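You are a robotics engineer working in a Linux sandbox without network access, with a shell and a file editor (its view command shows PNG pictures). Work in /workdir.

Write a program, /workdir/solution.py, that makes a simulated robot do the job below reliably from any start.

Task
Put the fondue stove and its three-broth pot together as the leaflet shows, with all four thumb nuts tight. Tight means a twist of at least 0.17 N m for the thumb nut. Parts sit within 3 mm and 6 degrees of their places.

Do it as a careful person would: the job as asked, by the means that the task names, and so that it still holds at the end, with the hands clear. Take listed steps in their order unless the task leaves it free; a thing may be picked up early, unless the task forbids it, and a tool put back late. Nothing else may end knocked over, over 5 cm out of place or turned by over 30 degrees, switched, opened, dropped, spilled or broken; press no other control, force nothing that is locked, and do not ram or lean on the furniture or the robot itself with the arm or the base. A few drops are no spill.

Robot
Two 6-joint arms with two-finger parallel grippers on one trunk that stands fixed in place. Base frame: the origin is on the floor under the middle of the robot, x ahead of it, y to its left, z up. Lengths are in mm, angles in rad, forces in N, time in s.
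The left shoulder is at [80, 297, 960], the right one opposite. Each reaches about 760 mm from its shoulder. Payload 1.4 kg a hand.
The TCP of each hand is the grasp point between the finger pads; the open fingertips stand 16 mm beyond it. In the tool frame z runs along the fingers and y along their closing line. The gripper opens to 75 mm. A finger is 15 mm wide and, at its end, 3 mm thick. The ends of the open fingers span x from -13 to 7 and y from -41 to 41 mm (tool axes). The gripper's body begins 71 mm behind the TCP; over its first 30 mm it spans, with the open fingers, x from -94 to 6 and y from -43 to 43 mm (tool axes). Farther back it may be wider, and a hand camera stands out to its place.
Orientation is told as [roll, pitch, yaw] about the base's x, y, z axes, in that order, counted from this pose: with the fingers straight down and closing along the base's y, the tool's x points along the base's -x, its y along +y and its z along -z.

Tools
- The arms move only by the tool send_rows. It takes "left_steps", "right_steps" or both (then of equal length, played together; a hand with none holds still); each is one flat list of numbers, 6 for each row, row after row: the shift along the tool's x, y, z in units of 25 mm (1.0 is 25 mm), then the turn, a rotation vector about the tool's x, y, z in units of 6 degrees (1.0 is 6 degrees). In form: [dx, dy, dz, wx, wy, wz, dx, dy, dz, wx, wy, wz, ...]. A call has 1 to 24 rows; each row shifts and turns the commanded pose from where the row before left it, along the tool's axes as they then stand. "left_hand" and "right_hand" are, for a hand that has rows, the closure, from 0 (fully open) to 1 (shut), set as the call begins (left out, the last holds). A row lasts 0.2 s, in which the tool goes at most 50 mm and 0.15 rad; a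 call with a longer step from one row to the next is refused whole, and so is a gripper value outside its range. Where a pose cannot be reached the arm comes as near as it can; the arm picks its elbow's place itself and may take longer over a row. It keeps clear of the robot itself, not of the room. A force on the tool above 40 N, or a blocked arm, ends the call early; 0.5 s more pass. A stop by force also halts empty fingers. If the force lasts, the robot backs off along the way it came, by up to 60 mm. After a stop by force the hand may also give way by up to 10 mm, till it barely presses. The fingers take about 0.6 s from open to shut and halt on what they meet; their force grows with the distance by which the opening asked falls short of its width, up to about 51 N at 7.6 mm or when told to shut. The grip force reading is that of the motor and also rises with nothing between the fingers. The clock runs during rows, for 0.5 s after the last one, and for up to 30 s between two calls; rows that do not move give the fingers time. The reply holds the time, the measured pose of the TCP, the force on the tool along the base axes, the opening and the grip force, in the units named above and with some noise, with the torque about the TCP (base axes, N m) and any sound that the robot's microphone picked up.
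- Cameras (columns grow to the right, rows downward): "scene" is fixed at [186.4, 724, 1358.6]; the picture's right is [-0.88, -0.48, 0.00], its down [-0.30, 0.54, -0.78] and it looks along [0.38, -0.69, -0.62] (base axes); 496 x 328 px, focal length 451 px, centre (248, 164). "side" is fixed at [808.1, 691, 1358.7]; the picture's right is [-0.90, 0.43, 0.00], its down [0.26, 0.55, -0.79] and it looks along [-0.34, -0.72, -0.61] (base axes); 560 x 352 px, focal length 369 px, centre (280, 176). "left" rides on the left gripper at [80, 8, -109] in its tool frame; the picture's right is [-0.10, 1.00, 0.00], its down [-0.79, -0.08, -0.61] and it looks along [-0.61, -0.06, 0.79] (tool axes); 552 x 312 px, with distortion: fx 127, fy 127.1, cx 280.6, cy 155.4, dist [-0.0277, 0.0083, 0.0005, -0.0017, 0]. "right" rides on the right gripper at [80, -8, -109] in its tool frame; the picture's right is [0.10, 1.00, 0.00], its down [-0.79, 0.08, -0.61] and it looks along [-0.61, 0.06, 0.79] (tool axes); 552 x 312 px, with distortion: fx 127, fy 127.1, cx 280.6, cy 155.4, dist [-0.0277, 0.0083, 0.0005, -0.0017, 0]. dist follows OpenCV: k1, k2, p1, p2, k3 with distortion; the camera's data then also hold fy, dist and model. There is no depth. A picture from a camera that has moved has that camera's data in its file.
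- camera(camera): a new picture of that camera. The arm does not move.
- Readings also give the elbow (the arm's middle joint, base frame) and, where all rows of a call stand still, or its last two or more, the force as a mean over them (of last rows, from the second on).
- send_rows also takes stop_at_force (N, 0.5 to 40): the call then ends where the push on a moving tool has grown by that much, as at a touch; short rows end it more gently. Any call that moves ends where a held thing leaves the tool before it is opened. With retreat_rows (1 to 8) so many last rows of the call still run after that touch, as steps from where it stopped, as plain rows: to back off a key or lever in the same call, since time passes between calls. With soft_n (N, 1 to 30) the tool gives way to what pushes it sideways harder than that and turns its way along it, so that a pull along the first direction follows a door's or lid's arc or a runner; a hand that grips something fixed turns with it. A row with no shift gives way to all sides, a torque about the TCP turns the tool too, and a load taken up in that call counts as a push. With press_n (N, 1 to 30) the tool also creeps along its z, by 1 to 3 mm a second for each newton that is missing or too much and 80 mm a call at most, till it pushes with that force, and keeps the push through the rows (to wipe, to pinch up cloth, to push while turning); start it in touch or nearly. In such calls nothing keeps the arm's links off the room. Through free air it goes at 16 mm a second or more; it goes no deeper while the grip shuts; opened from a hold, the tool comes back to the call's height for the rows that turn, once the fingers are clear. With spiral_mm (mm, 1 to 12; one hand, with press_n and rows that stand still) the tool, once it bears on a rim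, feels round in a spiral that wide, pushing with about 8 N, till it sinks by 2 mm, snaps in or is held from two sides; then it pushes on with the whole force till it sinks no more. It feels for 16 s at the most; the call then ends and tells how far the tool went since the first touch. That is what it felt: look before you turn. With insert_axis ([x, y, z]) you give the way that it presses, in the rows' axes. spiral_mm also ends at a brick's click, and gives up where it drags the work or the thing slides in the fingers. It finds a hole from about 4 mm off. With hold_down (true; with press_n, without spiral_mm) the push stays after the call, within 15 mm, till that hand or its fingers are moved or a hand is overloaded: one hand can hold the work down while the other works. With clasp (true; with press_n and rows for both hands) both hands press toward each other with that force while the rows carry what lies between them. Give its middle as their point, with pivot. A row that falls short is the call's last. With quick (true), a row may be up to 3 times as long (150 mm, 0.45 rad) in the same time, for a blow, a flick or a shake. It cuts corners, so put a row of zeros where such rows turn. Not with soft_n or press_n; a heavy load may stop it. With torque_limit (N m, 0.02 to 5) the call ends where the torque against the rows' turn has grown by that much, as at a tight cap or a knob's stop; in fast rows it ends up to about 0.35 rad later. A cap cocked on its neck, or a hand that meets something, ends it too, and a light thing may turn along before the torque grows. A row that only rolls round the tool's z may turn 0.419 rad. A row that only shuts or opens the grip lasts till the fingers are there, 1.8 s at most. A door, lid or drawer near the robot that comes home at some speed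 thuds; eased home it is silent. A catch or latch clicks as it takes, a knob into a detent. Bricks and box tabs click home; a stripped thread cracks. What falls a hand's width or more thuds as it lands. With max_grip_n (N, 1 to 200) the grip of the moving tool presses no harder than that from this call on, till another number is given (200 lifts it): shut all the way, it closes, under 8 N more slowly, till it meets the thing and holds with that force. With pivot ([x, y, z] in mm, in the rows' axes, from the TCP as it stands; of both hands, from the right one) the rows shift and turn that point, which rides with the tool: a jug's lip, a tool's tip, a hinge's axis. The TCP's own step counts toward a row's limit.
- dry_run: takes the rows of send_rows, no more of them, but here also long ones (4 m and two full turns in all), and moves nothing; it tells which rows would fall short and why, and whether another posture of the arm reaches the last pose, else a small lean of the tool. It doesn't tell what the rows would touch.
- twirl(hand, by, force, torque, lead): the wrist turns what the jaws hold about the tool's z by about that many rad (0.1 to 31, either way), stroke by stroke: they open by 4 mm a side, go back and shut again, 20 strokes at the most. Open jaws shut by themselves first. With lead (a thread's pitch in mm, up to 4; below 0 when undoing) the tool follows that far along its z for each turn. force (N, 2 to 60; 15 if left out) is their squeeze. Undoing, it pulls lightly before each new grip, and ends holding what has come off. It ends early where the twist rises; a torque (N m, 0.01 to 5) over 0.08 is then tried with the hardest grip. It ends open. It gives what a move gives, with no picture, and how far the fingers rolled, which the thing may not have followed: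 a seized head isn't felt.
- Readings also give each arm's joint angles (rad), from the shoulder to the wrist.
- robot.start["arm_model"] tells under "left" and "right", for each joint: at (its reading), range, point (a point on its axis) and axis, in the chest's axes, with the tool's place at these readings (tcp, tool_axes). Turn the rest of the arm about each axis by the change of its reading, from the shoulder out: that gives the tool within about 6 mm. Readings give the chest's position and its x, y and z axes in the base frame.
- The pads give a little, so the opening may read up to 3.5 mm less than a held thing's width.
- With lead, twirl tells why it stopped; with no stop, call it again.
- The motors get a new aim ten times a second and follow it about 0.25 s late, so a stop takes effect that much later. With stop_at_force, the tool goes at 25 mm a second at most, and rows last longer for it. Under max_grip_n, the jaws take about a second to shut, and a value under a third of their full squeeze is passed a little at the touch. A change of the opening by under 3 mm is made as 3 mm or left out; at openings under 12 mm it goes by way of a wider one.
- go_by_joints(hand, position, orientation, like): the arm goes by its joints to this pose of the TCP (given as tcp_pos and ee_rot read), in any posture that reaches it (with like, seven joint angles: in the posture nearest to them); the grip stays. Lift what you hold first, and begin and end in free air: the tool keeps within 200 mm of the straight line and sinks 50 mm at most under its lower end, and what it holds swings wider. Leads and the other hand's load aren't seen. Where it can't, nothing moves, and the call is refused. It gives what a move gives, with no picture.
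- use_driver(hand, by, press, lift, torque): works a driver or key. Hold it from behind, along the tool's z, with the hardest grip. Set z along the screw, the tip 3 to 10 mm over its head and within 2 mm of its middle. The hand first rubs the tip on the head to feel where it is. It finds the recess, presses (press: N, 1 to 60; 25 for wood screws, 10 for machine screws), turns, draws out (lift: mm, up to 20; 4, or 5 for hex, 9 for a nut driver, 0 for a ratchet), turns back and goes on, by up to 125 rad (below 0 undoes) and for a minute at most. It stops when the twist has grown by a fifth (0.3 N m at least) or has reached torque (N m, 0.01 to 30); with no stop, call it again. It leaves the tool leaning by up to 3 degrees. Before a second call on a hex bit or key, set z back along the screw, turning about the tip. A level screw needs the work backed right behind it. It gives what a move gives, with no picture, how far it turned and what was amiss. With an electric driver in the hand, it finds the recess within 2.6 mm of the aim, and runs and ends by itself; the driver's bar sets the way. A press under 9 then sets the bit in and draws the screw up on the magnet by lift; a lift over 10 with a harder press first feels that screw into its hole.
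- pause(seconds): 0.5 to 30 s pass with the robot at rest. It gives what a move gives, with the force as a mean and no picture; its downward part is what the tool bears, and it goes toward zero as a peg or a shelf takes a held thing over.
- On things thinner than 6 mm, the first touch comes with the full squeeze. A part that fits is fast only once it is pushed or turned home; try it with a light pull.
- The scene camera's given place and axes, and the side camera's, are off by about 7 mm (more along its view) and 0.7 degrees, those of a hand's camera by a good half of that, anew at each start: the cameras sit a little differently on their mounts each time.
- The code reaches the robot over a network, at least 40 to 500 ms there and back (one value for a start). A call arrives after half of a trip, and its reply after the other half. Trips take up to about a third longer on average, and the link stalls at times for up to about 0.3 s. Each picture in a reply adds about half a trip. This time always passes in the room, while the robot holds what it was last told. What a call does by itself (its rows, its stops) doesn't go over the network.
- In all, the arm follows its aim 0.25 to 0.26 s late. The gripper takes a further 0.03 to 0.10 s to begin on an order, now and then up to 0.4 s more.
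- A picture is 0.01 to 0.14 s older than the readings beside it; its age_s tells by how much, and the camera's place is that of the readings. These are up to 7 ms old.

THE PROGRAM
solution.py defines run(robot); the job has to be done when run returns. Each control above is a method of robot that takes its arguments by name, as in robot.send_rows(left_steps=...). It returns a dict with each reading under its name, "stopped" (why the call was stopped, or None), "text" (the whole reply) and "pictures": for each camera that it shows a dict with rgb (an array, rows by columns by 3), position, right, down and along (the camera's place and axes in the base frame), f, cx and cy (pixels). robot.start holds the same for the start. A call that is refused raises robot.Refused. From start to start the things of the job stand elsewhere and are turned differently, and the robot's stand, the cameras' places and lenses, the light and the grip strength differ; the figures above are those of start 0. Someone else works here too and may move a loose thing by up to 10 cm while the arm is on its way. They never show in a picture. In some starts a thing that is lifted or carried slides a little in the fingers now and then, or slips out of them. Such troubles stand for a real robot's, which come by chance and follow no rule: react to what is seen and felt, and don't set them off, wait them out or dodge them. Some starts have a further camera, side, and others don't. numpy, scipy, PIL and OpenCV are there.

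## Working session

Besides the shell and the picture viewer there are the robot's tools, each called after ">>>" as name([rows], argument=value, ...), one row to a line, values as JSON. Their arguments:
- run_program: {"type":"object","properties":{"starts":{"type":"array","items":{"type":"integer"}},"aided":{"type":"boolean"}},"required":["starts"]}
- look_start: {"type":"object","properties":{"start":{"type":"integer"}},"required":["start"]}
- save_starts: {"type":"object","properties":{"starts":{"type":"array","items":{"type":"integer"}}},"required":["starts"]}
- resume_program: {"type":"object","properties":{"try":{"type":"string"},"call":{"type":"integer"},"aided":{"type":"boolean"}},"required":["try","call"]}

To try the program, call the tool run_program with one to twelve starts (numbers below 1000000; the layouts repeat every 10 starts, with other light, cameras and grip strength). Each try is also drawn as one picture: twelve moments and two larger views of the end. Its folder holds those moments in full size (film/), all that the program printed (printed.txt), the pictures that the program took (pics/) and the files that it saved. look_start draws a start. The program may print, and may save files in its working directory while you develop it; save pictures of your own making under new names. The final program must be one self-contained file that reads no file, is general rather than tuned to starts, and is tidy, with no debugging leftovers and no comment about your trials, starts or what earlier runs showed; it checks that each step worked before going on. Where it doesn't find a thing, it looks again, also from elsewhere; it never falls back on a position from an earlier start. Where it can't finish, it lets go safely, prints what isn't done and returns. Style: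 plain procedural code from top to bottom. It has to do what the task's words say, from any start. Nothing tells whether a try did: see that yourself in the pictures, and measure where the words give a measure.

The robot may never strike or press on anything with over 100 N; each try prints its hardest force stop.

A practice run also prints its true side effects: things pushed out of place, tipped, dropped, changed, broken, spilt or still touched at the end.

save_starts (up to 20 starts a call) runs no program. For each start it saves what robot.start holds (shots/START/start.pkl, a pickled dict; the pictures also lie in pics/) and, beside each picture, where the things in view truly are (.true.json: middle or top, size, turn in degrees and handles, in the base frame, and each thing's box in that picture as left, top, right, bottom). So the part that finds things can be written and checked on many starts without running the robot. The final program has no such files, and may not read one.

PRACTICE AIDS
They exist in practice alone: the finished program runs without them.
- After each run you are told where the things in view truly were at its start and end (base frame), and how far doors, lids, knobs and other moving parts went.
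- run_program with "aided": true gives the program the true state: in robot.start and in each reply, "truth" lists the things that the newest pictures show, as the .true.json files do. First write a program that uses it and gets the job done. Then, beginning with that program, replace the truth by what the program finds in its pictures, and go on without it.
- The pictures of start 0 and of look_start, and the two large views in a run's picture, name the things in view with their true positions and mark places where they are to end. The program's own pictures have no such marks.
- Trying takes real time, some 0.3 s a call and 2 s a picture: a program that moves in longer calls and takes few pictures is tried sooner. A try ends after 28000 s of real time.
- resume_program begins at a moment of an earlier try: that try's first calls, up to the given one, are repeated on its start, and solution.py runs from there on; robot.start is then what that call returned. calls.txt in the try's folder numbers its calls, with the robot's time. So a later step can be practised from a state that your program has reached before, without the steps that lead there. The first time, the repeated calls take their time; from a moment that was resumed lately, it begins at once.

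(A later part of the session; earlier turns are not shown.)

```bash
cd /workdir && cat src/g_plan.py
```

```text
# ---------------------------------------------------------------- planning

COURSES = np.arange(36) * 10 * DEG
TILTS = np.arange(0, 71, 5) * DEG


def skin(shape):
    """Points all over a shape."""
    points = []
    for solid in shape:
        points += [np.linspace(a, b, int(norm(b - a) / 5) + 2) for a, b in solid.get("edges", ())]
        for a, b in zip(solid.get("profile", ())[:-1], solid.get("profile", ())[1:]):
            for radius, z in np.linspace(a, b, int(norm(b - a) / 10) + 2):
                angles = np.linspace(0, 2 * np.pi, int(1.2 * radius) + 5, endpoint=False)
                points.append(solid["at"] + UP * z + radius * heading(angles))
    return np.unique(np.concatenate(points).round(1), axis=0)


SKINS = {kind: skin(shape) for kind, shape in SHAPES.items()}


def hand_blocks(arm, opening, load=None):
    """The convex solids of a hand, and of the part that it holds, in the tool's frame."""
    blocks = [block(solid["corners"] + (0, side * opening / 2, 0), "blind") for side in (-1, 1) for solid in FINGERS[side]]
    blocks += HAND + HAND_CAMERA[SIDES[arm["name"]]]
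    if load:
        points = apply(load["offset"], SKINS[load["kind"]])
        ways = np.array(np.meshgrid(*[(-1, 0, 1)] * 3)).reshape(3, -1).T @ load["offset"][:3, :3].T
        blocks.append(block(points[np.unique((points @ ways.T).argmax(0))], "blind"))
    return blocks


def clearances(poses, blocks, things):
    """How near the blocks come, at each of the poses, to each of the things."""
    result = np.full((len(poses), len(things)), 25.0)
    corners = np.concatenate([solid["corners"] for solid in blocks])
    low, high = corners.min(0) - 25, corners.max(0) + 25
    floor = (poses[:, 2, :3] @ corners.T).min(1) + poses[:, 2, 3] - 25
    for k, thing in enumerate(things):
        points = apply(pose_of(thing), SKINS[thing["kind"]])
        near = np.flatnonzero((floor < points[:, 2].max()) & (norm(poses[:, :2, 3] - points[:, :2].mean(0)) < 330))
        local = ((points - poses[near, None, :3, 3]) @ poses[near, :3, :3]).astype(np.float32)
        rows, columns = np.nonzero(np.all((local > low) & (local < high), -1) & (points[:, 2] > floor[near, None]))
        local = local[rows, columns].T
        apart = np.min([(solid["planes"][:, :3] @ local + solid["planes"][:, 3:]).max(0) for solid in blocks], 0)
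        np.minimum.at(result[:, k], near[rows], apart)
    return result


def strain(arm, poses):
    """The cost of the arm's posture for each of the poses: it grows near full stretch and near the joints' stops."""
    cost = np.full(poses.shape[:-2], np.inf)
    near = norm(poses[..., :3, 3] - 240 * poses[..., :3, 2] - arm["points"][1]) < 620
    if near.any():
        angles, miss = solve(arm, poses[near])
        _, points, axes = forward(arm, angles)
        upper, lower = (np.cross(points[:, k + 1] - points[:, k], axes[:, 1]) for k in (1, 2))
        slack = norm(upper) + norm(lower) - norm(upper + lower)
        room = np.minimum(angles - arm["range"][0], arm["range"][1] - angles).min(1) / DEG
        cost[near] = np.where((miss < 0.3) & (slack > 3) & (room > 3), 2 * np.exp(-slack / 14) + 3 * np.exp(-room / 8), np.inf)
    return cost


def trespass(poses, blocks):
    """The cost of coming near the table or the robot's stand, or of reaching out beyond the patch where the parts lay."""
    corners = np.concatenate([solid["corners"] for solid in blocks[2:3] + blocks[5:6] + HAND + blocks[8:10]])
    world = poses[:, None, :3, 3] + corners @ np.swapaxes(poses[:, :3, :3], 1, 2)
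    low, high = WORLD["patch"]
    beyond = np.maximum(np.maximum(low[1] - world[..., 1], world[..., 1] - high[1] - 40), world[..., 0] - high[0]).max(1)
    height = world[..., 2].min(1) - TABLE
    off_stand = np.maximum(world[..., 0] - 190, world[..., 2] - 970).min(1) > 0
    tips = (poses[:, 2, :3] @ np.r_[blocks[0]["corners"], blocks[3]["corners"]].T).min(1) + poses[:, 2, 3] - TABLE
    return np.where((height > 8) & (tips > 0.3) & off_stand, 0.03 * np.maximum(beyond, 0) + 3 * np.exp(-height / 8), np.inf)


def room_needed(thing, own):
    """Small parts that stand loose are given a wide berth; the part in question and the stove need less."""
    return -1.0 if thing is own else 0.0 if on_stove(thing) else 7.0 if thing["kind"] == "leg" else 3.0


def on_stove(part):
    return part["kind"] == "base" or part["carrier"] is PARTS[0]


def pose_costs(arm, poses, opening, things, own, rise):
    """What it costs to come down by rise to each of the poses; infinite where the hand would touch something."""
    cost = np.maximum(strain(arm, poses), strain(arm, shifted(poses, UP * rise)))
    blocks, possible = hand_blocks(arm, opening), np.isfinite(cost)
    apart = np.min([clearances(shifted(poses[possible], UP * z), blocks, things) for z in (0, 18, 40)], 0)
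    spare = apart - [room_needed(thing, own) for thing in things]
    weights = np.array([2 if thing is own else 4 for thing in things])
    cost[possible] += trespass(poses[possible], blocks) + np.where(spare > 0, weights * np.exp(-np.abs(spare) / 4), np.inf).sum(1)
    return cost


def grips_of(grip, tilts=TILTS):
    """The ways to hold a part, as TCP poses in its frame: by course, tilt and side."""
    course, tilt, side = np.meshgrid(COURSES, tilts, [-1, 1] if "wall" in grip else [0], indexing="ij")
    bite = 16 - min((grip["top"] - grip["low"]) / 2, 14)
    place = np.stack([-bite * np.sin(tilt) - np.cos(tilt), side * grip.get("wall", 0),
                      grip["low"] + 16 * np.cos(tilt) + 7 * np.abs(np.sin(tilt))], -1)
    return frame(axes=rot(np.multiply.outer(course, UP))) @ frame(place, aimed(0, tilt))


def hooks_of(grip):
    """The TCP's poses, in a hollow part's frame, with the shut fingertips just behind its near wall."""
    course, tilt = np.meshgrid(COURSES, TILTS[:12], indexing="ij")
    tip = np.stack([grip["width"] / 2 - grip["wall"] + 5 + 7 * np.tan(tilt), 0 * tilt, 0 * tilt + grip["top"] - 7], -1)
    return frame(axes=rot(np.multiply.outer(course, UP))) @ frame(tip, aimed(0, tilt)) @ frame((-7, 0, -16))


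HOLDS = {kind: grips_of(grip) for kind, grip in GRIPS.items()}
LYING_HOLDS = grips_of(dict(low=52, top=63), np.radians([-80, -70, -60, -50, -40, -30, 30, 40, 50, 55, 60, 65]))
OTHER_END = frame((0, 0, 80), rot((np.pi, 0, 0)))


def lying(part):
    return part["kind"] == "leg" and abs(pose_of(part)[2, 2]) < 0.6


def known_parts(*but):
    return [part for part in PARTS if part["found"] and not any(part is other for other in but)]


def repetition(poses):
    """The cost of poses that are like those already tried for this step."""
    return sum(2 * np.exp(-(norm((poses - tried)[..., :3, 3]) / 25) ** 2 - (norm((poses - tried)[..., :3, 2]) / 0.25) ** 2)
               for tried in WORLD["tried"])


def pick_costs(part, holds, opening=None):
    """By arm, the cost of each way to take hold of a part where it is."""
    poses = pose_of(part) @ holds
    extra = 0.6 * (160 * DEG - lean_of(poses)) ** 2 + repetition(poses)
    return {name: pose_costs(arm, poses, opening or GRIPS[part["kind"]]["opening"], known_parts(), part, 45) + extra
            for name, arm in ARMS.items()}


def place_costs(part, holds, goal, rise):
    """By arm, the cost of each way to hold a part at a goal."""
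    return {name: pose_costs(arm, goal @ holds, GRIPS[part["kind"]]["opening"], known_parts(part), part, rise)
            for name, arm in ARMS.items()}


def least(costs):
    return min(cost.min() for cost in costs.values())


def cheapest(plans):
    return min(plans, key=lambda plan: plan["cost"], default={"cost": np.inf})


def best_of(poses, cost):
    return poses[np.unravel_index(cost.argmin(), cost.shape)]


def best_transfer(part, holds, picks, places, goal, period):
    """The cheapest grip that serves at both ends; the goal may be turned by any multiple of the period."""
    plans = []
    for name, place in places.items():
        for turn in range(0, len(COURSES), max(period // 10, 1)):
            cost = picks[name] + np.roll(place, -turn, 0)
            plans.append({"cost": cost.min(), "move": "park", "part": part, "arm": ARMS[name], "grip": best_of(holds, cost),
                          "goal": goal @ upright(0, 0, 0, COURSES[turn])})
    return cheapest(plans)


def resampled(track, marks, wanted):
    return np.stack([np.interp(wanted, marks, angles) for angles in track.T], 1)


def paced(arm, track, pace):
    """The same track of joint angles in steps of at most so many mm."""
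    poses = tool(arm, track)
    steps = gap(poses[1:], poses[:-1])
    marks = np.r_[0, np.cumsum(np.maximum(norm(steps[:, :3]), 280 * norm(steps[:, 3:])) + 1e-6)]
    return resampled(track, marks, np.linspace(0, marks[-1], int(marks[-1] / pace) + 2)[1:])


def route(arm, goal):
    """A track of joint angles to the goal, as clear of the parts as can be. What is out of reach on the way is cut short."""
    start, last = tool(arm), solve(arm, goal)[0]
    blocks, things = hand_blocks(arm, max(arm["width"], arm["opening"]), arm["load"]), known_parts(arm["load"])
    best = np.inf, None
    for rise in (0, 30, 60, 100, 150, 200):
        for pull in (0, 50, 110):
            cost, top = 0.004 * (rise + pull), max(start[2, 3], goal[2, 3]) + rise
            if cost > best[0]:
                continue
            ends = [[pose, shifted(pose, UP * min(top - pose[2, 3], 90 - pull / 2)),
                     shifted(pose, UP * (top - pose[2, 3]) + pull * heading(bearing(arm["points"][0] - pose[:3, 3])))]
                    for pose in (start, goal)]
            track, miss = solve(arm, between(ends[0] + ends[1][::-1], 15), arm["angles"])
            track = np.vstack([arm["angles"], track[miss < 1], last])
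            poses = tool(arm, paced(arm, track, 15))
            spare = clearances(poses, blocks, things).min(1)
            cost += 5 * np.sum(np.exp(-spare / 4) - np.exp(-25 / 4)) + np.minimum(trespass(poses, blocks), 500).mean()
            cost += 0.1 * np.minimum(strain(arm, poses), 10).sum() + 0.1 * np.sum(miss >= 1)
            best = min(best, (cost, track), key=lambda pair: pair[0])
    return paced(arm, best[1], 30)


def room_round(places, *but):
    """How far places on the table are from the nearest part."""
    return cKDTree(np.concatenate([apply(pose_of(other), SKINS[other["kind"]])[:, :2]
                                   for other in known_parts(*but)])).query(places[:, :2])[0]


def free_spots(part, reach, cost_of):
    """A few places on the table with so much room round them, well apart and the cheapest first."""
    spots = lattice(*WORLD["patch"], 10)[:, :2]
    spots = spots[(spots @ WORLD["hull"][:, :2].T + WORLD["hull"][:, 2]).max(1) < -0.7 * reach]
    room = room_round(spots, part) - reach
    costs = np.where(room > 8, cost_of(spots) + 3 * np.exp(-room / 30), np.inf)
    chosen = []
    while len(chosen) < 8 and np.isfinite(costs.min()):
        chosen.append(spots[costs.argmin()])
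        costs[norm(spots - chosen[-1]) < 55] = np.inf
    return [np.r_[spot, 0] for spot in chosen]


def reach_of(part):
    return norm(SKINS[part["kind"]][:, :2]).max()


def stretch_cost(spots, costs, easy=400):
    """A rough cost for getting at spots with the arm that has the best of the given costs."""
    arm = ARMS[min(costs, key=lambda name: costs[name].min())]
    return ((norm(spots - arm["points"][0, :2]) - easy) / 150) ** 2


def best_relay(part, picks, places, goal):
    """The cheapest way to set a part down at a spot from which another grip takes it on to its goal."""
    holds, period, plans = HOLDS[part["kind"]], KINDS[part["kind"]]["period"], []
    for spot in free_spots(part, reach_of(part), lambda spots: stretch_cost(spots, picks) + stretch_cost(spots, places)):
        there = place_costs(part, holds, shifted(STANDING, spot), 45)
        for turn in range(period // 10 or 1):
            turned = {name: np.roll(cost, -turn, 0) for name, cost in there.items()}
            plans.append(best_transfer(part, holds, picks, turned, upright(*spot, COURSES[turn]) @ STANDING, period))
            plans[-1]["cost"] += best_transfer(part, holds, turned, places, goal, period)["cost"] + 1
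    return cheapest(plans)


def place_of(seat):
    """The pose that a seat asks of its part; in a stack, as near to the stove's axis as the part below allows."""
    pose = pose_of(PARTS[0]) @ seat["offset"]
    if seat["on"] != "base":
        pose[:2, 3] += 0.7 * (pose_of(named(seat["on"])[0]) - pose)[:2, 3]
    return pose


def best_hook(part):
    """The cheapest way to hook the fingertips into a hollow part and pull it nearer."""
    hooks = hooks_of(GRIPS[part["kind"]])
    pulls = -45 * heading(COURSES + yaw_of(pose_of(part)))
    room = np.min([room_round(middle_of(part) + share * pulls, part) for share in (0.5, 1)], 0) - KINDS[part["kind"]]["foot"]
    plans = []
    for name, cost in pick_costs(part, hooks, 3).items():
        nearer = pulls @ heading(bearing(ARMS[name]["points"][0] - middle_of(part)))
        cost = cost + np.where((room > 8) & (nearer > 25), 10 - nearer / 10, np.inf)[:, None]
        plans.append({"cost": cost.min(), "move": "hook", "part": part, "arm": ARMS[name], "grip": best_of(hooks, cost),
                      "goal": shifted(pose_of(part), pulls[cost.min(1).argmin()])})
    return cheapest(plans)


def swung(part, grips, slant):
    """A part's pose after jaws that shut aslant have turned it about the place where they hold it."""
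    pivots = frame((pose_of(part) @ grips)[..., :3, 3])
    return pivots @ upright(0, 0, 0, slant) @ inv(pivots) @ pose_of(part)


def best_righting(leg):
    """The cheapest way to stand a fallen leg up; failing that, to lay it where and how that can be done."""
    ways = []
    for end in (np.eye(4), OTHER_END):
        for slant in np.radians([0, -20, 20, -40, 40]):
            holds = inv(pose_of(leg)) @ swung(leg, end @ LYING_HOLDS, slant) @ end @ LYING_HOLDS
            costs = pick_costs(leg, holds, GRIPS["leg"]["opening"] + 40 * abs(slant))
            ways.append(({name: cost + 6 * abs(slant) for name, cost in costs.items()}, {"end": end, "slant": slant}))
    picks = min((costs for costs, _ in ways), key=least)
    stands = [shifted(STANDING, spot) for spot in free_spots(leg, 14, lambda spots: stretch_cost(spots, picks, 520))]
    stands = [(place_costs(leg, LYING_HOLDS, goal, 45), goal) for goal in stands]
    plans = [{**best_transfer(leg, LYING_HOLDS, costs, *stand, 0), **way} for costs, way in ways for stand in stands]
    for spot in free_spots(leg, 42, lambda spots: stretch_cost(spots, picks, 330))[:4] if cheapest(plans)["cost"] > 12 else ():
        goals = [upright(*spot, yaw) @ LYING for yaw in COURSES[::3]]
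        there = [place_costs(leg, LYING_HOLDS, goal, 45) for goal in goals]
        onward = [cheapest(best_transfer(leg, LYING_HOLDS, costs, *stand, 0) for stand in stands)["cost"] for costs in there]
        for k, goal in enumerate(goals):
            plan = cheapest({**best_transfer(leg, LYING_HOLDS, costs, there[k], goal, 360), **way} for costs, way in ways)
            plans.append({**plan, "cost": plan["cost"] + min(onward[k], onward[k - 6]) + 3})
    return cheapest(plans)


def best_move(parts, seat):
    """The cheapest next move of one of the parts toward a seat: straight there, by way of the table or nearer on a hook."""
    if lying(parts[0]):
        return cheapest(best_righting(part) for part in parts)
    kind, goal = seat["kind"], place_of(seat)
    places = place_costs(parts[0], HOLDS[kind], goal, seat["entry"] + 18)
    picks = [pick_costs(part, HOLDS[kind]) for part in parts]
    plan = cheapest({**best_transfer(part, HOLDS[kind], costs, places, goal, KINDS[kind]["period"]), "move": "fit"}
                    for part, costs in zip(parts, picks))
    costs, part = min(zip(picks, parts), key=lambda pair: least(pair[0]))
    if plan["cost"] > 8 and np.isfinite(least(costs)):
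        plan = cheapest([plan, best_relay(part, costs, places, goal)])
    if least(costs) > 8 and "wall" in GRIPS[kind] and not on_stove(part):
        plan = cheapest([plan, best_hook(part)])
    return plan


def best_clearing(parts, seat):
    """The cheapest way to take away a small part that stands in the way of the next move."""
    hindrances = []
    for other in known_parts(*parts):
        if not on_stove(other) and not lying(other) and KINDS[other["kind"]]["foot"] < 30:
            other["found"] = False
            hindrances.append((best_move(parts, seat), other))
            other["found"] = True
    plans = []
    for freed, other in sorted(hindrances, key=lambda pair: pair[0]["cost"])[:2]:
        if not np.isfinite(freed["cost"]):
            break
        holds, offset = HOLDS[other["kind"]], other["offset"]
        picks, busy = pick_costs(other, holds), [middle_of(other), middle_of(freed["part"]), freed["goal"][:3, 3]]
        for spot in free_spots(other, reach_of(other), lambda spots: stretch_cost(spots, picks)
                               + sum(20 * np.exp(-norm(spots - place[:2]) / 60) for place in busy))[:4]:
            goal = other["offset"] = shifted(STANDING, spot)
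            plans.append(best_transfer(other, holds, picks, place_costs(other, holds, goal, 45), goal, 0))
            plans[-1]["cost"] = 0.5 * plans[-1]["cost"] + best_move(parts, seat)["cost"]
            other["offset"] = offset
    return cheapest(plans)


def best_parking(arm):
    """The pose on the table in which a hand can most easily leave what it holds."""
    part = arm["load"]
    spots = free_spots(part, reach_of(part), lambda spots: ((norm(spots - arm["points"][0, :2]) - 450) / 150) ** 2)
    goals = np.array([part["came_from"]] + [upright(*spot, yaw) @ STANDING for spot in spots for yaw in COURSES])
    cost = pose_costs(arm, goals @ inv(part["offset"]), GRIPS[part["kind"]]["opening"], known_parts(part), part, 45)
    return goals[(cost + 2 * (np.arange(len(goals)) > 0)).argmin()]


def best_strokes(nut):
    """The arm, the first grip and the angle of the strokes that turn a nut on its rod farthest for the least cost."""
    plans = []
    for name, cost in place_costs(nut, HOLDS["nut"], pose_of(nut), 30).items():
        for count in range(3, 14):
            mean = np.mean([np.roll(cost, k, 0) for k in range(count)], 0) + 25 / count + 2 * TILTS[:, None] ** 2
            mean += repetition(pose_of(nut) @ HOLDS["nut"]) / 2
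            plans.append({"cost": mean.min(), "arm": ARMS[name], "span": COURSES[count - 1], "grip": best_of(HOLDS["nut"], mean)})
    return cheapest(plans)


# ---------------------------------------------------------------- getting about

# Where the hands wait: x, y, z, course and tilt in degrees.
HOMES = {"left": (270, 420, 1020, 15, 12), "right": (290, -320, 1020, 0, 12)}


def station(x, y, z, course, tilt):
    return frame((x, y, z), aimed(course * DEG, tilt * DEG))


def lead(arm, goal, opening=None):
    """Takes a hand to a pose in free air."""
    for _ in range(3):
        follow({arm["name"]: route(arm, goal)}, opening=opening)
        if norm(gap(goal, tool(arm)) * LEVER) < 40:
            return
    check(False, f"the {arm['name']} hand falls short")


def send_home(arm):
    home = station(*HOMES[arm["name"]])
    if norm(gap(home, tool(arm)) * LEVER) > 40:
        lead(arm, home)


def travel(arm, goal, opening=None):
    """Takes a hand to a pose in free air; the other hand goes out of its way first, unless it grips something."""
    for other in ARMS.values():
        if other is not arm and other["opening"] > 0:
            send_home(other)
    lead(arm, goal, opening)


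def rise(arm, height):
    """Lifts a hand straight up, as far as it can follow."""
    poses = shifted(tool(arm), np.outer(np.linspace(height, 0, 8), UP))
    glide({arm["name"]: [poses[np.argmax(solve(arm, poses, arm["angles"])[1] < 1)]]}, pace=12)
```

```bash
cd /workdir && cat src/i_work.py z_run.py devlog.py
```

```text
# ---------------------------------------------------------------- handling parts


def state(part):
    return f"{part['kind']} {part['support']:.2f}/{part['shown']:.0f}"


def approach(part, arm, grip, opening):
    """Brings the open fingers round a part, guided by the hand's camera."""
    facts, name = GRIPS[part["kind"]], arm["name"]
    WORLD["tried"].append(pose_of(part) @ grip)
    travel(arm, shifted(pose_of(part) @ grip, UP * 45), opening)
    for height in (min(facts["top"] - facts["low"] + 4, 30), 0):
        before = pose_of(part)
        unsettle(part, doubts(4, 0, 0, 4) if height else doubts(1, 0, 0, 1))
        view = look(name, WIDE)
        regain(part, view, doubts(5, 0, 0, 5))
        note(" hover", state(part), gap(pose_of(part), before)[[0, 1, 5]] * [1, 1, 1 / DEG])
        review(view, part)
        if absent(part):
            find_near(part, [view])
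        check(part["found"] and norm(gap(pose_of(part), before) * LEVER) < 40, f"the {part['kind']} has moved")
        goal = shifted(pose_of(part) @ grip, UP * height)
        glide({name: [goal]}, pace=10)
        check(gap(tool(arm), goal)[2] < 5, f"the fingers don't get round the {part['kind']}")
        settle(arm, goal, 2 if height else 1.5, 2)
    note(" at", err(inv(grip) @ inv(pose_of(part)) @ tool(arm)))


def grasp(part, arm, grip, opening):
    width = GRIPS[part["kind"]]["width"]
    approach(part, arm, grip, opening)
    set_jaws(arm, 0)
    arm["held"] = arm["width"]
    note(" width", arm["width"], WORLD["reply"][arm["name"] + "_grasp_force"])
    check(max(width - 5, 0.4) < arm["width"] < width + 4, f"the grip on the {part['kind']} is not right")


def look_at_load(arm, slide, droop=0.2):
    """Looks how the held part sits; it may have slid down between the pads, swung in them or drooped to one side."""
    part, pose = arm["load"], tool(arm)
    unsettle(part, slide * np.array([0.3, 0.1, 1, droop * DEG, 1.3 * DEG, 0.3 * DEG]), upright(*pose[:3, 3], bearing(pose[:3, 1]) - 90 * DEG))
    view = look(arm["name"], WIDE if slide > 1 else (4, 3, 2, 2))
    regain(part, view, doubts(3, 4, 6, 4), pose[:3, 3])
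    return view


def sunk(part):
    """How far a part on the stove has to rise to be free of its seat."""
    seat = SEATS[part["kind"]]
    near = norm(middle_of(part)[:2] - middle_of(PARTS[0])[:2]) < 110
    return near * max(0, TABLE + seat["height"] + seat["entry"] - pose_of(part)[2, 3])


def pick(plan):
    """Takes hold of a part as planned and lifts it."""
    part, arm, grip, slant = plan["part"], plan["arm"], plan["grip"], plan.get("slant", 0)
    if "end" in plan:
        reset(part, pose_of(part) @ plan["end"], doubts(4, 0.1, 0.1, 4))
    grasp(part, arm, inv(pose_of(part)) @ swung(part, grip, slant) @ grip, GRIPS[part["kind"]]["opening"] + 40 * abs(slant))
    pose = swung(part, grip, slant)
    aside = (inv(tool(arm)) @ pose @ grip)[1, 3]
    part["offset"] = inv(pose_of(part["carrier"])) @ shifted(pose, -aside * tool(arm)[:3, 1])
    unsettle(part, doubts(1 + 5 * abs(slant), 0.2, 0.5, 1 + 3 * lying(part)))
    regain(part, look(arm["name"], WIDE if lying(part) else (5, 4, 3, 2, 2)), doubts(2, 1, 4, 6), tool(arm)[:3, 3])
    if not on_stove(part):
        part["came_from"] = pose_of(part)
    hand_over(part, arm)
    arm["load"], part["seat"] = part, None
    note(" shut", state(part), err(part["offset"] @ grip))
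    arm["lag_cov"][:, 0, 0] += (0.3 * DEG) ** 2
    rise(arm, 35 + sunk(part))
    look_at_load(arm, 1.5, 1.5 if "wall" in GRIPS[part["kind"]] else 0.3)
    note(" lifted", state(part), err(part["offset"] @ grip), arm["width"], WORLD["reply"][arm["name"] + "_ft_force"])


def held_at(part, pose, height=0.0):
    """The TCP's pose with the held part so far above a pose."""
    return shifted(pose, UP * height) @ inv(part["offset"])


def steer(arm, place):
    """Brings the foot of the held part very close to a place."""
    for _ in range(6):
        foot = pose_of(arm["load"])[:3, 3]
        if norm((place - foot) * [1, 1, 0.4]) < 0.6:
            break
        creep(arm, foot, place - foot)


def sink(arm, place, depth):
    """Lowers the held part from a place in small steps, till it is stopped or has gone so deep."""
    foot, owed = pose_of(arm["load"])[:3, 3], 0
    while owed < 2.2 and foot[2] > place[2] - depth:
        aside = (place - foot)[:2] * (foot[2] > place[2] - 2.5)
        creep(arm, foot, np.r_[aside, -1.8])
        above, foot = foot, pose_of(arm["load"])[:3, 3]
        owed = 0.75 * owed + 1.8 - (above - foot)[2]


def let_go(arm, opening):
    """Takes the push off the fingers, opens them and lifts them away."""
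    glide({arm["name"]: [shifted(tool(arm), UP * 0.3)]}, free=False)
    if arm["load"]:
        hand_over(arm["load"], None)
    arm["load"] = None
    set_jaws(arm, opening)
    arm["lag_cov"][:, 0, 0] += (0.3 * DEG) ** 2
    rise(arm, 42)


def set_down(arm, spot):
    """Stands or lays the held part at a spot on the table."""
    part = arm["load"]
    travel(arm, held_at(part, spot, 30))
    look_at_load(arm, 1.5)
    glide({arm["name"]: [held_at(part, spot, 5)]}, pace=10)
    settle(arm, held_at(part, spot, 5), 2.5, 1)
    sink(arm, spot[:3, 3] + 5 * UP, 6)
    let_go(arm, GRIPS[part["kind"]]["opening"])
    reset(part, shifted(spot, (pose_of(part) - spot)[:3, 3] * [1, 1, 0]), doubts(3, 0.1, 0.1, 3))
    view = look(arm["name"], WIDE)
    regain(part, view, doubts(5, 0, 0, 5))
    note(" parked", state(part), err(inv(spot) @ pose_of(part)))
    if absent(part):
        look_for(part, arm, view)


def hook(plan):
    """Pulls a hollow part nearer with the fingertips behind its wall."""
    part, arm = plan["part"], plan["arm"]
    pull = gap(plan["goal"], pose_of(part))[:3] * [1, 1, 0]
    approach(part, arm, plan["grip"], 3)
    glide({arm["name"]: [shifted(tool(arm), 1.1 * pull)]}, pace=5, free=False)
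    glide({arm["name"]: [shifted(tool(arm), 40 * UP - 0.1 * pull)]}, pace=10, free=False)
    set_jaws(arm, 75)
    look_for(part, arm, look(arm["name"], WIDE))


def stretch_at(places):
    """How far the arms have to reach for the farthest rod, with the base at each of the places."""
    reaches = [norm(places[..., None, :2] + CORNERS - arm["points"][0, :2]) for arm in ARMS.values()]
    return 0.8 * np.min(reaches, 0).max(-1) + 0.2 * np.mean(reaches, (0, -1))


def draw_base():
    """Pulls the base a little nearer by its front rods, if its back rods are hard to reach and the way is free."""
    base, loaded = PARTS[0], list(filter(on_stove, PARTS))
    place, edge = pose_of(base)[:3, 3], apply(pose_of(base), SKINS["base"][SKINS["base"][:, 2] == 0])
    if stretch_at(place) < 635 or WORLD["draws"] > 2:
        return
    shifts = lattice((-42, -30), (0, 30), 3)
    shifts = shifts[norm(shifts) < 43] + (WORLD["first_place"] - place) * [1, 1, 0]
    swept = edge + np.multiply.outer([0.3, 0.65, 1], shifts)[:, :, None]
    room = room_round(swept.reshape(-1, 3), *loaded).reshape(swept.shape[:3]).min((0, 2))
    gains = (stretch_at(place) - stretch_at(place + shifts)) * (room > 7)
    goal, grips = upright(*place + shifts[gains.argmax()]), {}
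    for name, side in SIDES.items() if gains.max() > 15 else ():
        holds = shifted(HOLDS["base"], (-67, 67 * side, 0))
        cost = pick_costs(base, holds)[name] + pose_costs(ARMS[name], goal @ holds, 30, known_parts(*loaded), base, 45)
        cost[side * np.sin(COURSES) > -0.3] = np.inf
        if np.isfinite(cost.min()):
            grips[name] = best_of(holds, cost)
    if len(grips) < 2:
        return
    note("draw base", f"{stretch_at(place):.0f}", err(pose_of(base)), shifts[gains.argmax()])
    WORLD["draws"] += 1
    for name, grip in grips.items():
        grasp(base, ARMS[name], grip, GRIPS["base"]["opening"])
    start = pose_of(base)
    before = {name: tool(arm) for name, arm in ARMS.items()}
    glide({name: [goal @ inv(start) @ pose] for name, pose in before.items()}, pace=4, free=False)
    moved = np.mean([gap(tool(arm), before[name])[:3] for name, arm in ARMS.items()], 0)
    base["offset"] = shifted(start, moved * [1, 1, 0])
    unsettle(base, doubts(4, 0, 0, 2))
    for arm in ARMS.values():
        let_go(arm, GRIPS["base"]["opening"])
        regain(base, look(arm["name"], WIDE), doubts(5, 0, 0, 3))
    note(" drawn", state(base), moved, err(pose_of(base)))


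# ---------------------------------------------------------------- putting the stove together

# Where a part is tried in turn, in mm along and across the camera's line of sight.
AIMS = [(0, 0), (2, 0), (-2, 0), (0, 1.5), (0, -1.5), (4, 0), (-4, 0)]


def look_at_stove(arm, doubt):
    """Looks where the base has slid to, and how the held part sits."""
    base, before = PARTS[0], pose_of(PARTS[0])
    unsettle(base, doubts(doubt, 0, 0, doubt / 2.5))
    view = look_at_load(arm, min(doubt / 2, 1.5)) if arm["load"] else look(arm["name"], WIDE)
    regain(base, view, doubts(5, 0, 0, 3))
    if base["shown"] > 30 and absent(base):
        find_near(base, [view])
        check(base["found"] and norm(gap(pose_of(base), before) * LEVER) < 30, "the base has moved")
    return view


def is_in(part, seat):
    """Whether the foot of a part is all round inside the mouth of its seat."""
    off, entry = gap(pose_of(part), place_of(seat)), seat["entry"]
    depth = entry - off[2] - min(entry / 12, 1) * seat["rim"] * norm(off[3:5])
    return norm(off[:2]) < 13 and depth > min(3.5, 0.5 * entry)


def take_as_in(part, seat):
    """Takes in that the foot of a part lies on the axis of its seat."""
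    believe(part, place_of(seat), doubts(seat["play"] + 0.5, 1e3, 1e3, 1e3), named(seat["on"])[0])


def where(part, seat):
    return state(part), gap(pose_of(part), shifted(place_of(seat), UP * seat["entry"])) / [1, 1, 1, DEG, DEG, DEG]


def feed_in(arm, seat):
    """Lowers the held part into the mouth of its seat. Where it meets the rim, it feels round, and then tries close by."""
    part, entry = arm["load"], seat["entry"]
    for aim in AIMS:
        settle(arm, held_at(part, place_of(seat), entry + 6), 1.3, 3)
        look_at_stove(arm, 1)
        settle(arm, held_at(part, place_of(seat), entry + 5), 1.6, 2)
        sight = bearing(pose_of(part)[:3, 3] - pose_of(CAMERAS[arm["name"]])[:3, 3])
        start = place_of(seat)[:3, 3] + rot(UP * sight) @ [*aim, entry + 3]
        steer(arm, start)
        note("  above", *where(part, seat))
        sink(arm, start, 3 + min(entry, 8))
        look_at_stove(arm, 1)
        note(" probe", *where(part, seat))
        if is_in(part, seat):
            return
        feel_round(arm)
        note("  felt", *where(part, seat))
        unsettle(PARTS[0], doubts(4, 0, 0, 2))
        if is_in(part, seat):
            take_as_in(part, seat)
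        look_at_stove(arm, 2.5)
        note(" spiral", *where(part, seat), state(PARTS[0]), err(pose_of(PARTS[0]))[[0, 1, 5]])
        if is_in(part, seat):
            return
        glide({arm["name"]: [shifted(tool(arm), UP * (5 + sunk(part)))]}, pace=5, free=False)
    check(False, f"the {part['kind']} doesn't go into its seat")


def lower(arm, seat):
    """Lets the held part down in its seat to just above its place. Tells whether it got there."""
    part, rest = arm["load"], 0.08 * seat["entry"]
    for _ in range(4):
        height = gap(pose_of(part), place_of(seat))[2]
        if height < rest + 2:
            break
        take_as_in(part, seat)
        glide({arm["name"]: [held_at(part, place_of(seat), max(rest, height - 45))]}, pace=7, free=False)
        if height > 15:
            look_at_stove(arm, 1.5)
        note("  lower", *where(part, seat), WORLD["reply"][arm["name"] + "_ft_force"])
    return gap(pose_of(part), place_of(seat))[2] < rest + 5


def sits(part, seat):
    """Whether a part showed in its seat in the last picture."""
    off = gap(pose_of(part), place_of(seat))
    turn = abs(off[5]) if KINDS[part["kind"]]["period"] else 0
    return (part["shown"] > 4 and part["support"] > 0.35 and norm(off[:2]) < 5 and turn < 4 * DEG
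            and abs(off[2]) < 2.8 and norm(off[3:5]) < min(5 * DEG, 2.4 / seat["rim"]))


def put(arm, seat):
    """Carries the held part to its seat, lets it down and makes sure that it sits there."""
    part, base = arm["load"], PARTS[0]
    travel(arm, held_at(part, place_of(seat), seat["entry"] + 18))
    look_at_stove(arm, 3)
    note(" over", state(part), state(base), err(inv(place_of(seat)) @ pose_of(part)))
    feed_in(arm, seat)
    down = lower(arm, seat)
    let_go(arm, GRIPS[part["kind"]]["opening"])
    hand_over(part, base)
    if down:
        unsettle(part, doubts(3, 9, 3, 0))
        believe(part, place_of(seat), doubts(1, 0.1, 0.1, 1e3), base)
    for side in (0, 1, -1):
        unsettle(part, doubts(1, 1.5, 1.5, 2))
        if side:
            go_aside(arm, middle_of(part), side)
        view = look_at_stove(arm, 1.5 + abs(side))
        regain(part, view, doubts(4, 4 if down else 10, 4, 4))
        note(" left", state(part), gap(pose_of(part), place_of(seat)) / [1, 1, 1, DEG, DEG, DEG], state(base), err(pose_of(base))[[0, 1, 5]])
        if sits(part, seat):
            believe(part, place_of(seat), doubts(seat["play"], 0.3, 0.2, 1e3), named(seat["on"])[0])
            part.update(seat=seat, turned=0)
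            return
    if absent(part):
        look_for(part, arm, view)
    check(False, f"the {part['kind']} doesn't sit in its place")


def arc(nut, grip, start, end, step):
    """The TCP's poses as it goes clockwise round a nut, from the angle start to end."""
    count = int(abs(end - start) / step) + 1
    return [pose_of(nut) @ upright(0, 0, 1.5, -angle) @ grip for angle in np.linspace(start, end, count + 1)[1:]]


def tighten(nut):
    """Runs a nut down its thread, stroke by stroke, till its twist stops slow strokes again and again."""
    plan = best_strokes(nut)
    check(np.isfinite(plan["cost"]), "no hand can turn a nut")
    arm, grip, name = plan["arm"], plan["grip"], plan["arm"]["name"]
    note("tighten", name, f"span {plan['span'] / DEG:.0f} tilt {180 - lean_of(grip) / DEG:.0f} cost {plan['cost']:.1f}")
    WORLD["tried"].append(pose_of(nut) @ grip)
    travel(arm, shifted(pose_of(nut) @ grip, UP * 30), 38)
    unseen, angle, stops = np.inf, 0, 0
    while stops < (3 if nut["turned"] > 5.5 else 6):
        check(nut["turned"] < 10, "a nut doesn't get tight")
        if unseen > 100 * DEG or stops:
            unsettle(nut, doubts(0, 0.5, 0, 0))
            look_at_stove(arm, 2)
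            note("  seen", f"{nut['turned']:.1f}", state(nut), err(nut["offset"])[:3], state(PARTS[0]), err(pose_of(PARTS[0]))[[0, 1, 5]])
            unseen = 0
        way_back = arc(nut, grip, angle, 0, 7.5 * DEG)
        glide({name: way_back}, pace=40 if angle else 10)
        settle(arm, way_back[-1], 2, 2)
        set_jaws(arm, 20 if nut["turned"] < 5.5 else 0)
        check(21 < arm["width"] < 29, "the fingers miss a nut")
        before, step = tool(arm), 1.5 if stops else 4 if nut["turned"] > 5.5 else 7
        stopped = glide({name: arc(nut, grip, 0, plan["span"], step * DEG)}, pace=40, free=False, torque_limit=TWIST)
        angle = -gap(tool(arm), before)[5]
        note("  stroke", f"{angle / DEG:.0f}", arm["width"], WORLD["reply"][name + "_grasp_force"], WORLD["reply"][name + "_moment"][2], WORLD["reply"][name + "_ft_force"])
        stops = (stops + 1 if angle < 25 * DEG else 1) if stopped else 0
        unseen += angle
        nut["turned"] += angle / (2 * np.pi)
        nut["offset"][2, 3] = max(nut["offset"][2, 3] - angle / (2 * np.pi), NUT_DOWN)
        set_jaws(arm, 38)
    rise(arm, 40)
    unsettle(nut, doubts(0, 1, 0, 0))
    look_at_stove(arm, 2)
    note(" tight", f"{nut['turned']:.2f}", state(nut), err(nut["offset"])[:3])
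    check(nut["offset"][2, 3] < NUT_DOWN + 2.5, "a nut is stuck on its thread")


def advance(seat):
    """Does the next thing toward filling a seat: fits a part, or first makes that possible."""
    parts = [part for part in named(seat["kind"]) if part["found"] and not part["seat"]]
    parts = [part for part in parts if on_stove(part)] or [part for part in parts if not lying(part)] or parts
    check(parts, f"no {seat['kind']} is to be seen")
    plan = best_move(parts, seat)
    if plan["cost"] > 14:
        plan = cheapest([plan, best_clearing(parts, seat)])
    check(np.isfinite(plan["cost"]), f"no grip takes the {seat['kind']} to its place")
    note(plan["move"], plan["part"]["kind"], plan["goal"][:2, 3], plan["arm"]["name"], f"cost {plan['cost']:.1f} tilt {180 - lean_of(plan['grip']) / DEG:.0f}", f"slant {plan['slant'] / DEG:.0f}" if "slant" in plan else "")
    if plan["move"] == "hook":
        hook(plan)
    elif plan["move"] == "park":
        pick(plan)
        set_down(plan["arm"], plan["goal"])
    else:
        seat["offset"] = inv(pose_of(PARTS[0])) @ frame(apply(pose_of(PARTS[0]), seat["offset"][:3, 3]), plan["goal"][:3, :3])
        pick(plan)
        put(plan["arm"], seat)


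def free_hands():
    """Puts down what is still held, looks for what has slipped out, and takes the fingers away from the parts."""
    for arm in ARMS.values():
        part = arm["load"]
        if holding(arm):
            rise(arm, 20 + sunk(part))
            set_down(arm, best_parking(arm))
        elif part:
            hand_over(part, None)
            arm["load"], part["found"] = None, False
            rise(arm, 40)
            set_jaws(arm, 75)
            look_for(part, arm, look(arm["name"], WIDE))
        elif arm["opening"] < 75 and tool(arm)[2, 3] < TABLE + 240:
            let_go(arm, max(arm["opening"], min(arm["width"] + 16, 75)))


def filled_by(seat):
    return next((part for part in PARTS if part["seat"] is seat and part["found"]), None)


def fill(seat):
    """Gets a seat filled, and a nut tight, in spite of mishaps. Tells whether that worked."""
    calm = True
    for _ in range(14):
        try:
            if not calm:
                free_hands()
            search()
            calm = True
            if not any(leg["seat"] for leg in named("leg")):
                draw_base()
            if not filled_by(seat):
                advance(seat)
            if filled_by(seat):
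                if seat["kind"] == "nut":
                    tighten(filled_by(seat))
                WORLD["tried"].clear()
                return True
        except Exception as trouble:
            print(f"Trouble with the {seat['kind']}: {trouble}")
            note("TROUBLE", trouble, "" if isinstance(trouble, RuntimeError) else _tb.format_exc()[-600:])
            calm = False
    return False


def list_seats():
    return [{**facts, "kind": kind, "done": False, "offset": upright(*spot, facts["height"], facts.get("yaw", 0))}
            for kind, facts in SEATS.items() for spot in (CORNERS if KINDS[kind]["count"] > 1 else [(0, 0)])]


def assemble():
    for seat in WORLD["seats"]:
        seat["done"] = seat["done"] or fill(seat)
        if not seat["done"]:
            break


def begin(robot):
    connect(robot)
    start_tracking(robot.start)
    WORLD.update(seats=list_seats(), tried=[], draws=0)
    survey()
    WORLD["first_place"] = pose_of(PARTS[0])[:3, 3]


def withdraw():
    """Leaves the hands empty and clear of the table."""
    for _ in range(3):
        try:
            if not all(seat["done"] for seat in WORLD["seats"]):
                free_hands()
            for arm in ARMS.values():
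                send_home(arm)
            return
        except Exception as trouble:
            print(f"Trouble in withdrawing: {trouble}")


def run(robot):
    try:
        begin(robot)
        assemble()
    except Exception as trouble:
        print(f"Trouble in looking about: {trouble}")
    withdraw()
    undone = [seat["kind"] for seat in WORLD["seats"] if not seat["done"]]
    print("Not done: " + ", ".join(undone) if undone else "The stove is put together.")

# ---- development wrapper (not in the final program)
import pickle as _pickle, time as _time, traceback as _tb
np.set_printoptions(precision=1, suppress=True, linewidth=170)
_LOG = []; _NOTES = []; _SEEN = {}
def err(P): return np.r_[P[:3, 3], rotvec(P) / DEG]
def note(*a): _NOTES.append(f'{len(_LOG) - 1} ' + ' '.join(' '.join(str(x).split()).replace('[ ', '[').replace(' ]', ']') if isinstance(x, np.ndarray) else str(x) for x in a))
def _strip(r):
    r = dict(r); r['pictures'] = {c: {k: v for k, v in p.items() if k != 'rgb'} for c, p in r.get('pictures', {}).items()}
    return r
class _Spy:
    def __init__(s, robot): s.r = robot; s.start = robot.start; s.Refused = robot.Refused; _LOG.append(('start', {}, _strip(robot.start)))
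    def __getattr__(s, n):
        def f(**k):
            r = getattr(s.r, n)(**k); _LOG.append((n, k, _strip(r)))
            if r.get('stopped'): note('STOP', r['stopped'])
            if 'out of reach' in r.get('text', ''): note('REACH', r['text'].split('out of reach')[1][35:140])
            return r
        return f
_digest = digest
def digest(view, *a):
    _digest(view, *a); arm = view['camera']['carrier']
    _SEEN[len(_LOG) - 1] = dict(pose=view['pose'], tool=tool(arm) if arm else None, things=[(t['kind'], t['pose'], t.get('support'), t.get('shown'), t['offset'][1, 3]) for t in scene_for(view)])
_fill = fill
def fill(seat):
    if _LOG[-1][0] != 'start': _pickle.dump(({k: v for k, v in WORLD.items() if k not in ('robot', 'reply')}, ARMS, CAMERAS, PARTS), open(f'state_{len(_LOG) - 1 + _BASE}.pkl', 'wb'))
    return _fill(seat)
_BASE = 0; _STATE = None
#STATE
if _STATE:
    import base64 as _b64, zlib as _z
    def begin(robot):
        w, a, c, p = _pickle.loads(_z.decompress(_b64.b64decode(_STATE)))
        WORLD.update(w, robot=robot); ARMS.update(a); CAMERAS.update(c); PARTS[:] = p
        for part in PARTS: part['shape'] = SHAPES[part['kind']]
        for seat in WORLD['seats']:
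            if not seat['done']: seat.update(SEATS[seat['kind']]); seat['offset'][2, 3] = seat['height']
_run = run
def run(robot):
    t0 = _time.time(); c0 = _time.process_time()
    try: _run(_Spy(robot))
    except BaseException: print(_tb.format_exc()[-900:])
    finally:
        _pickle.dump(_LOG, open('log.pkl', 'wb')); _pickle.dump(_SEEN, open('seen.pkl', 'wb')); open('notes.txt', 'w').write('\n'.join(_NOTES) + '\n')
        print('DEV calls', len(_LOG), 'pics', sum(n == 'camera' for n, k, r in _LOG), 'real', round(_time.time() - t0), 'cpu', round(_time.process_time() - c0))
```

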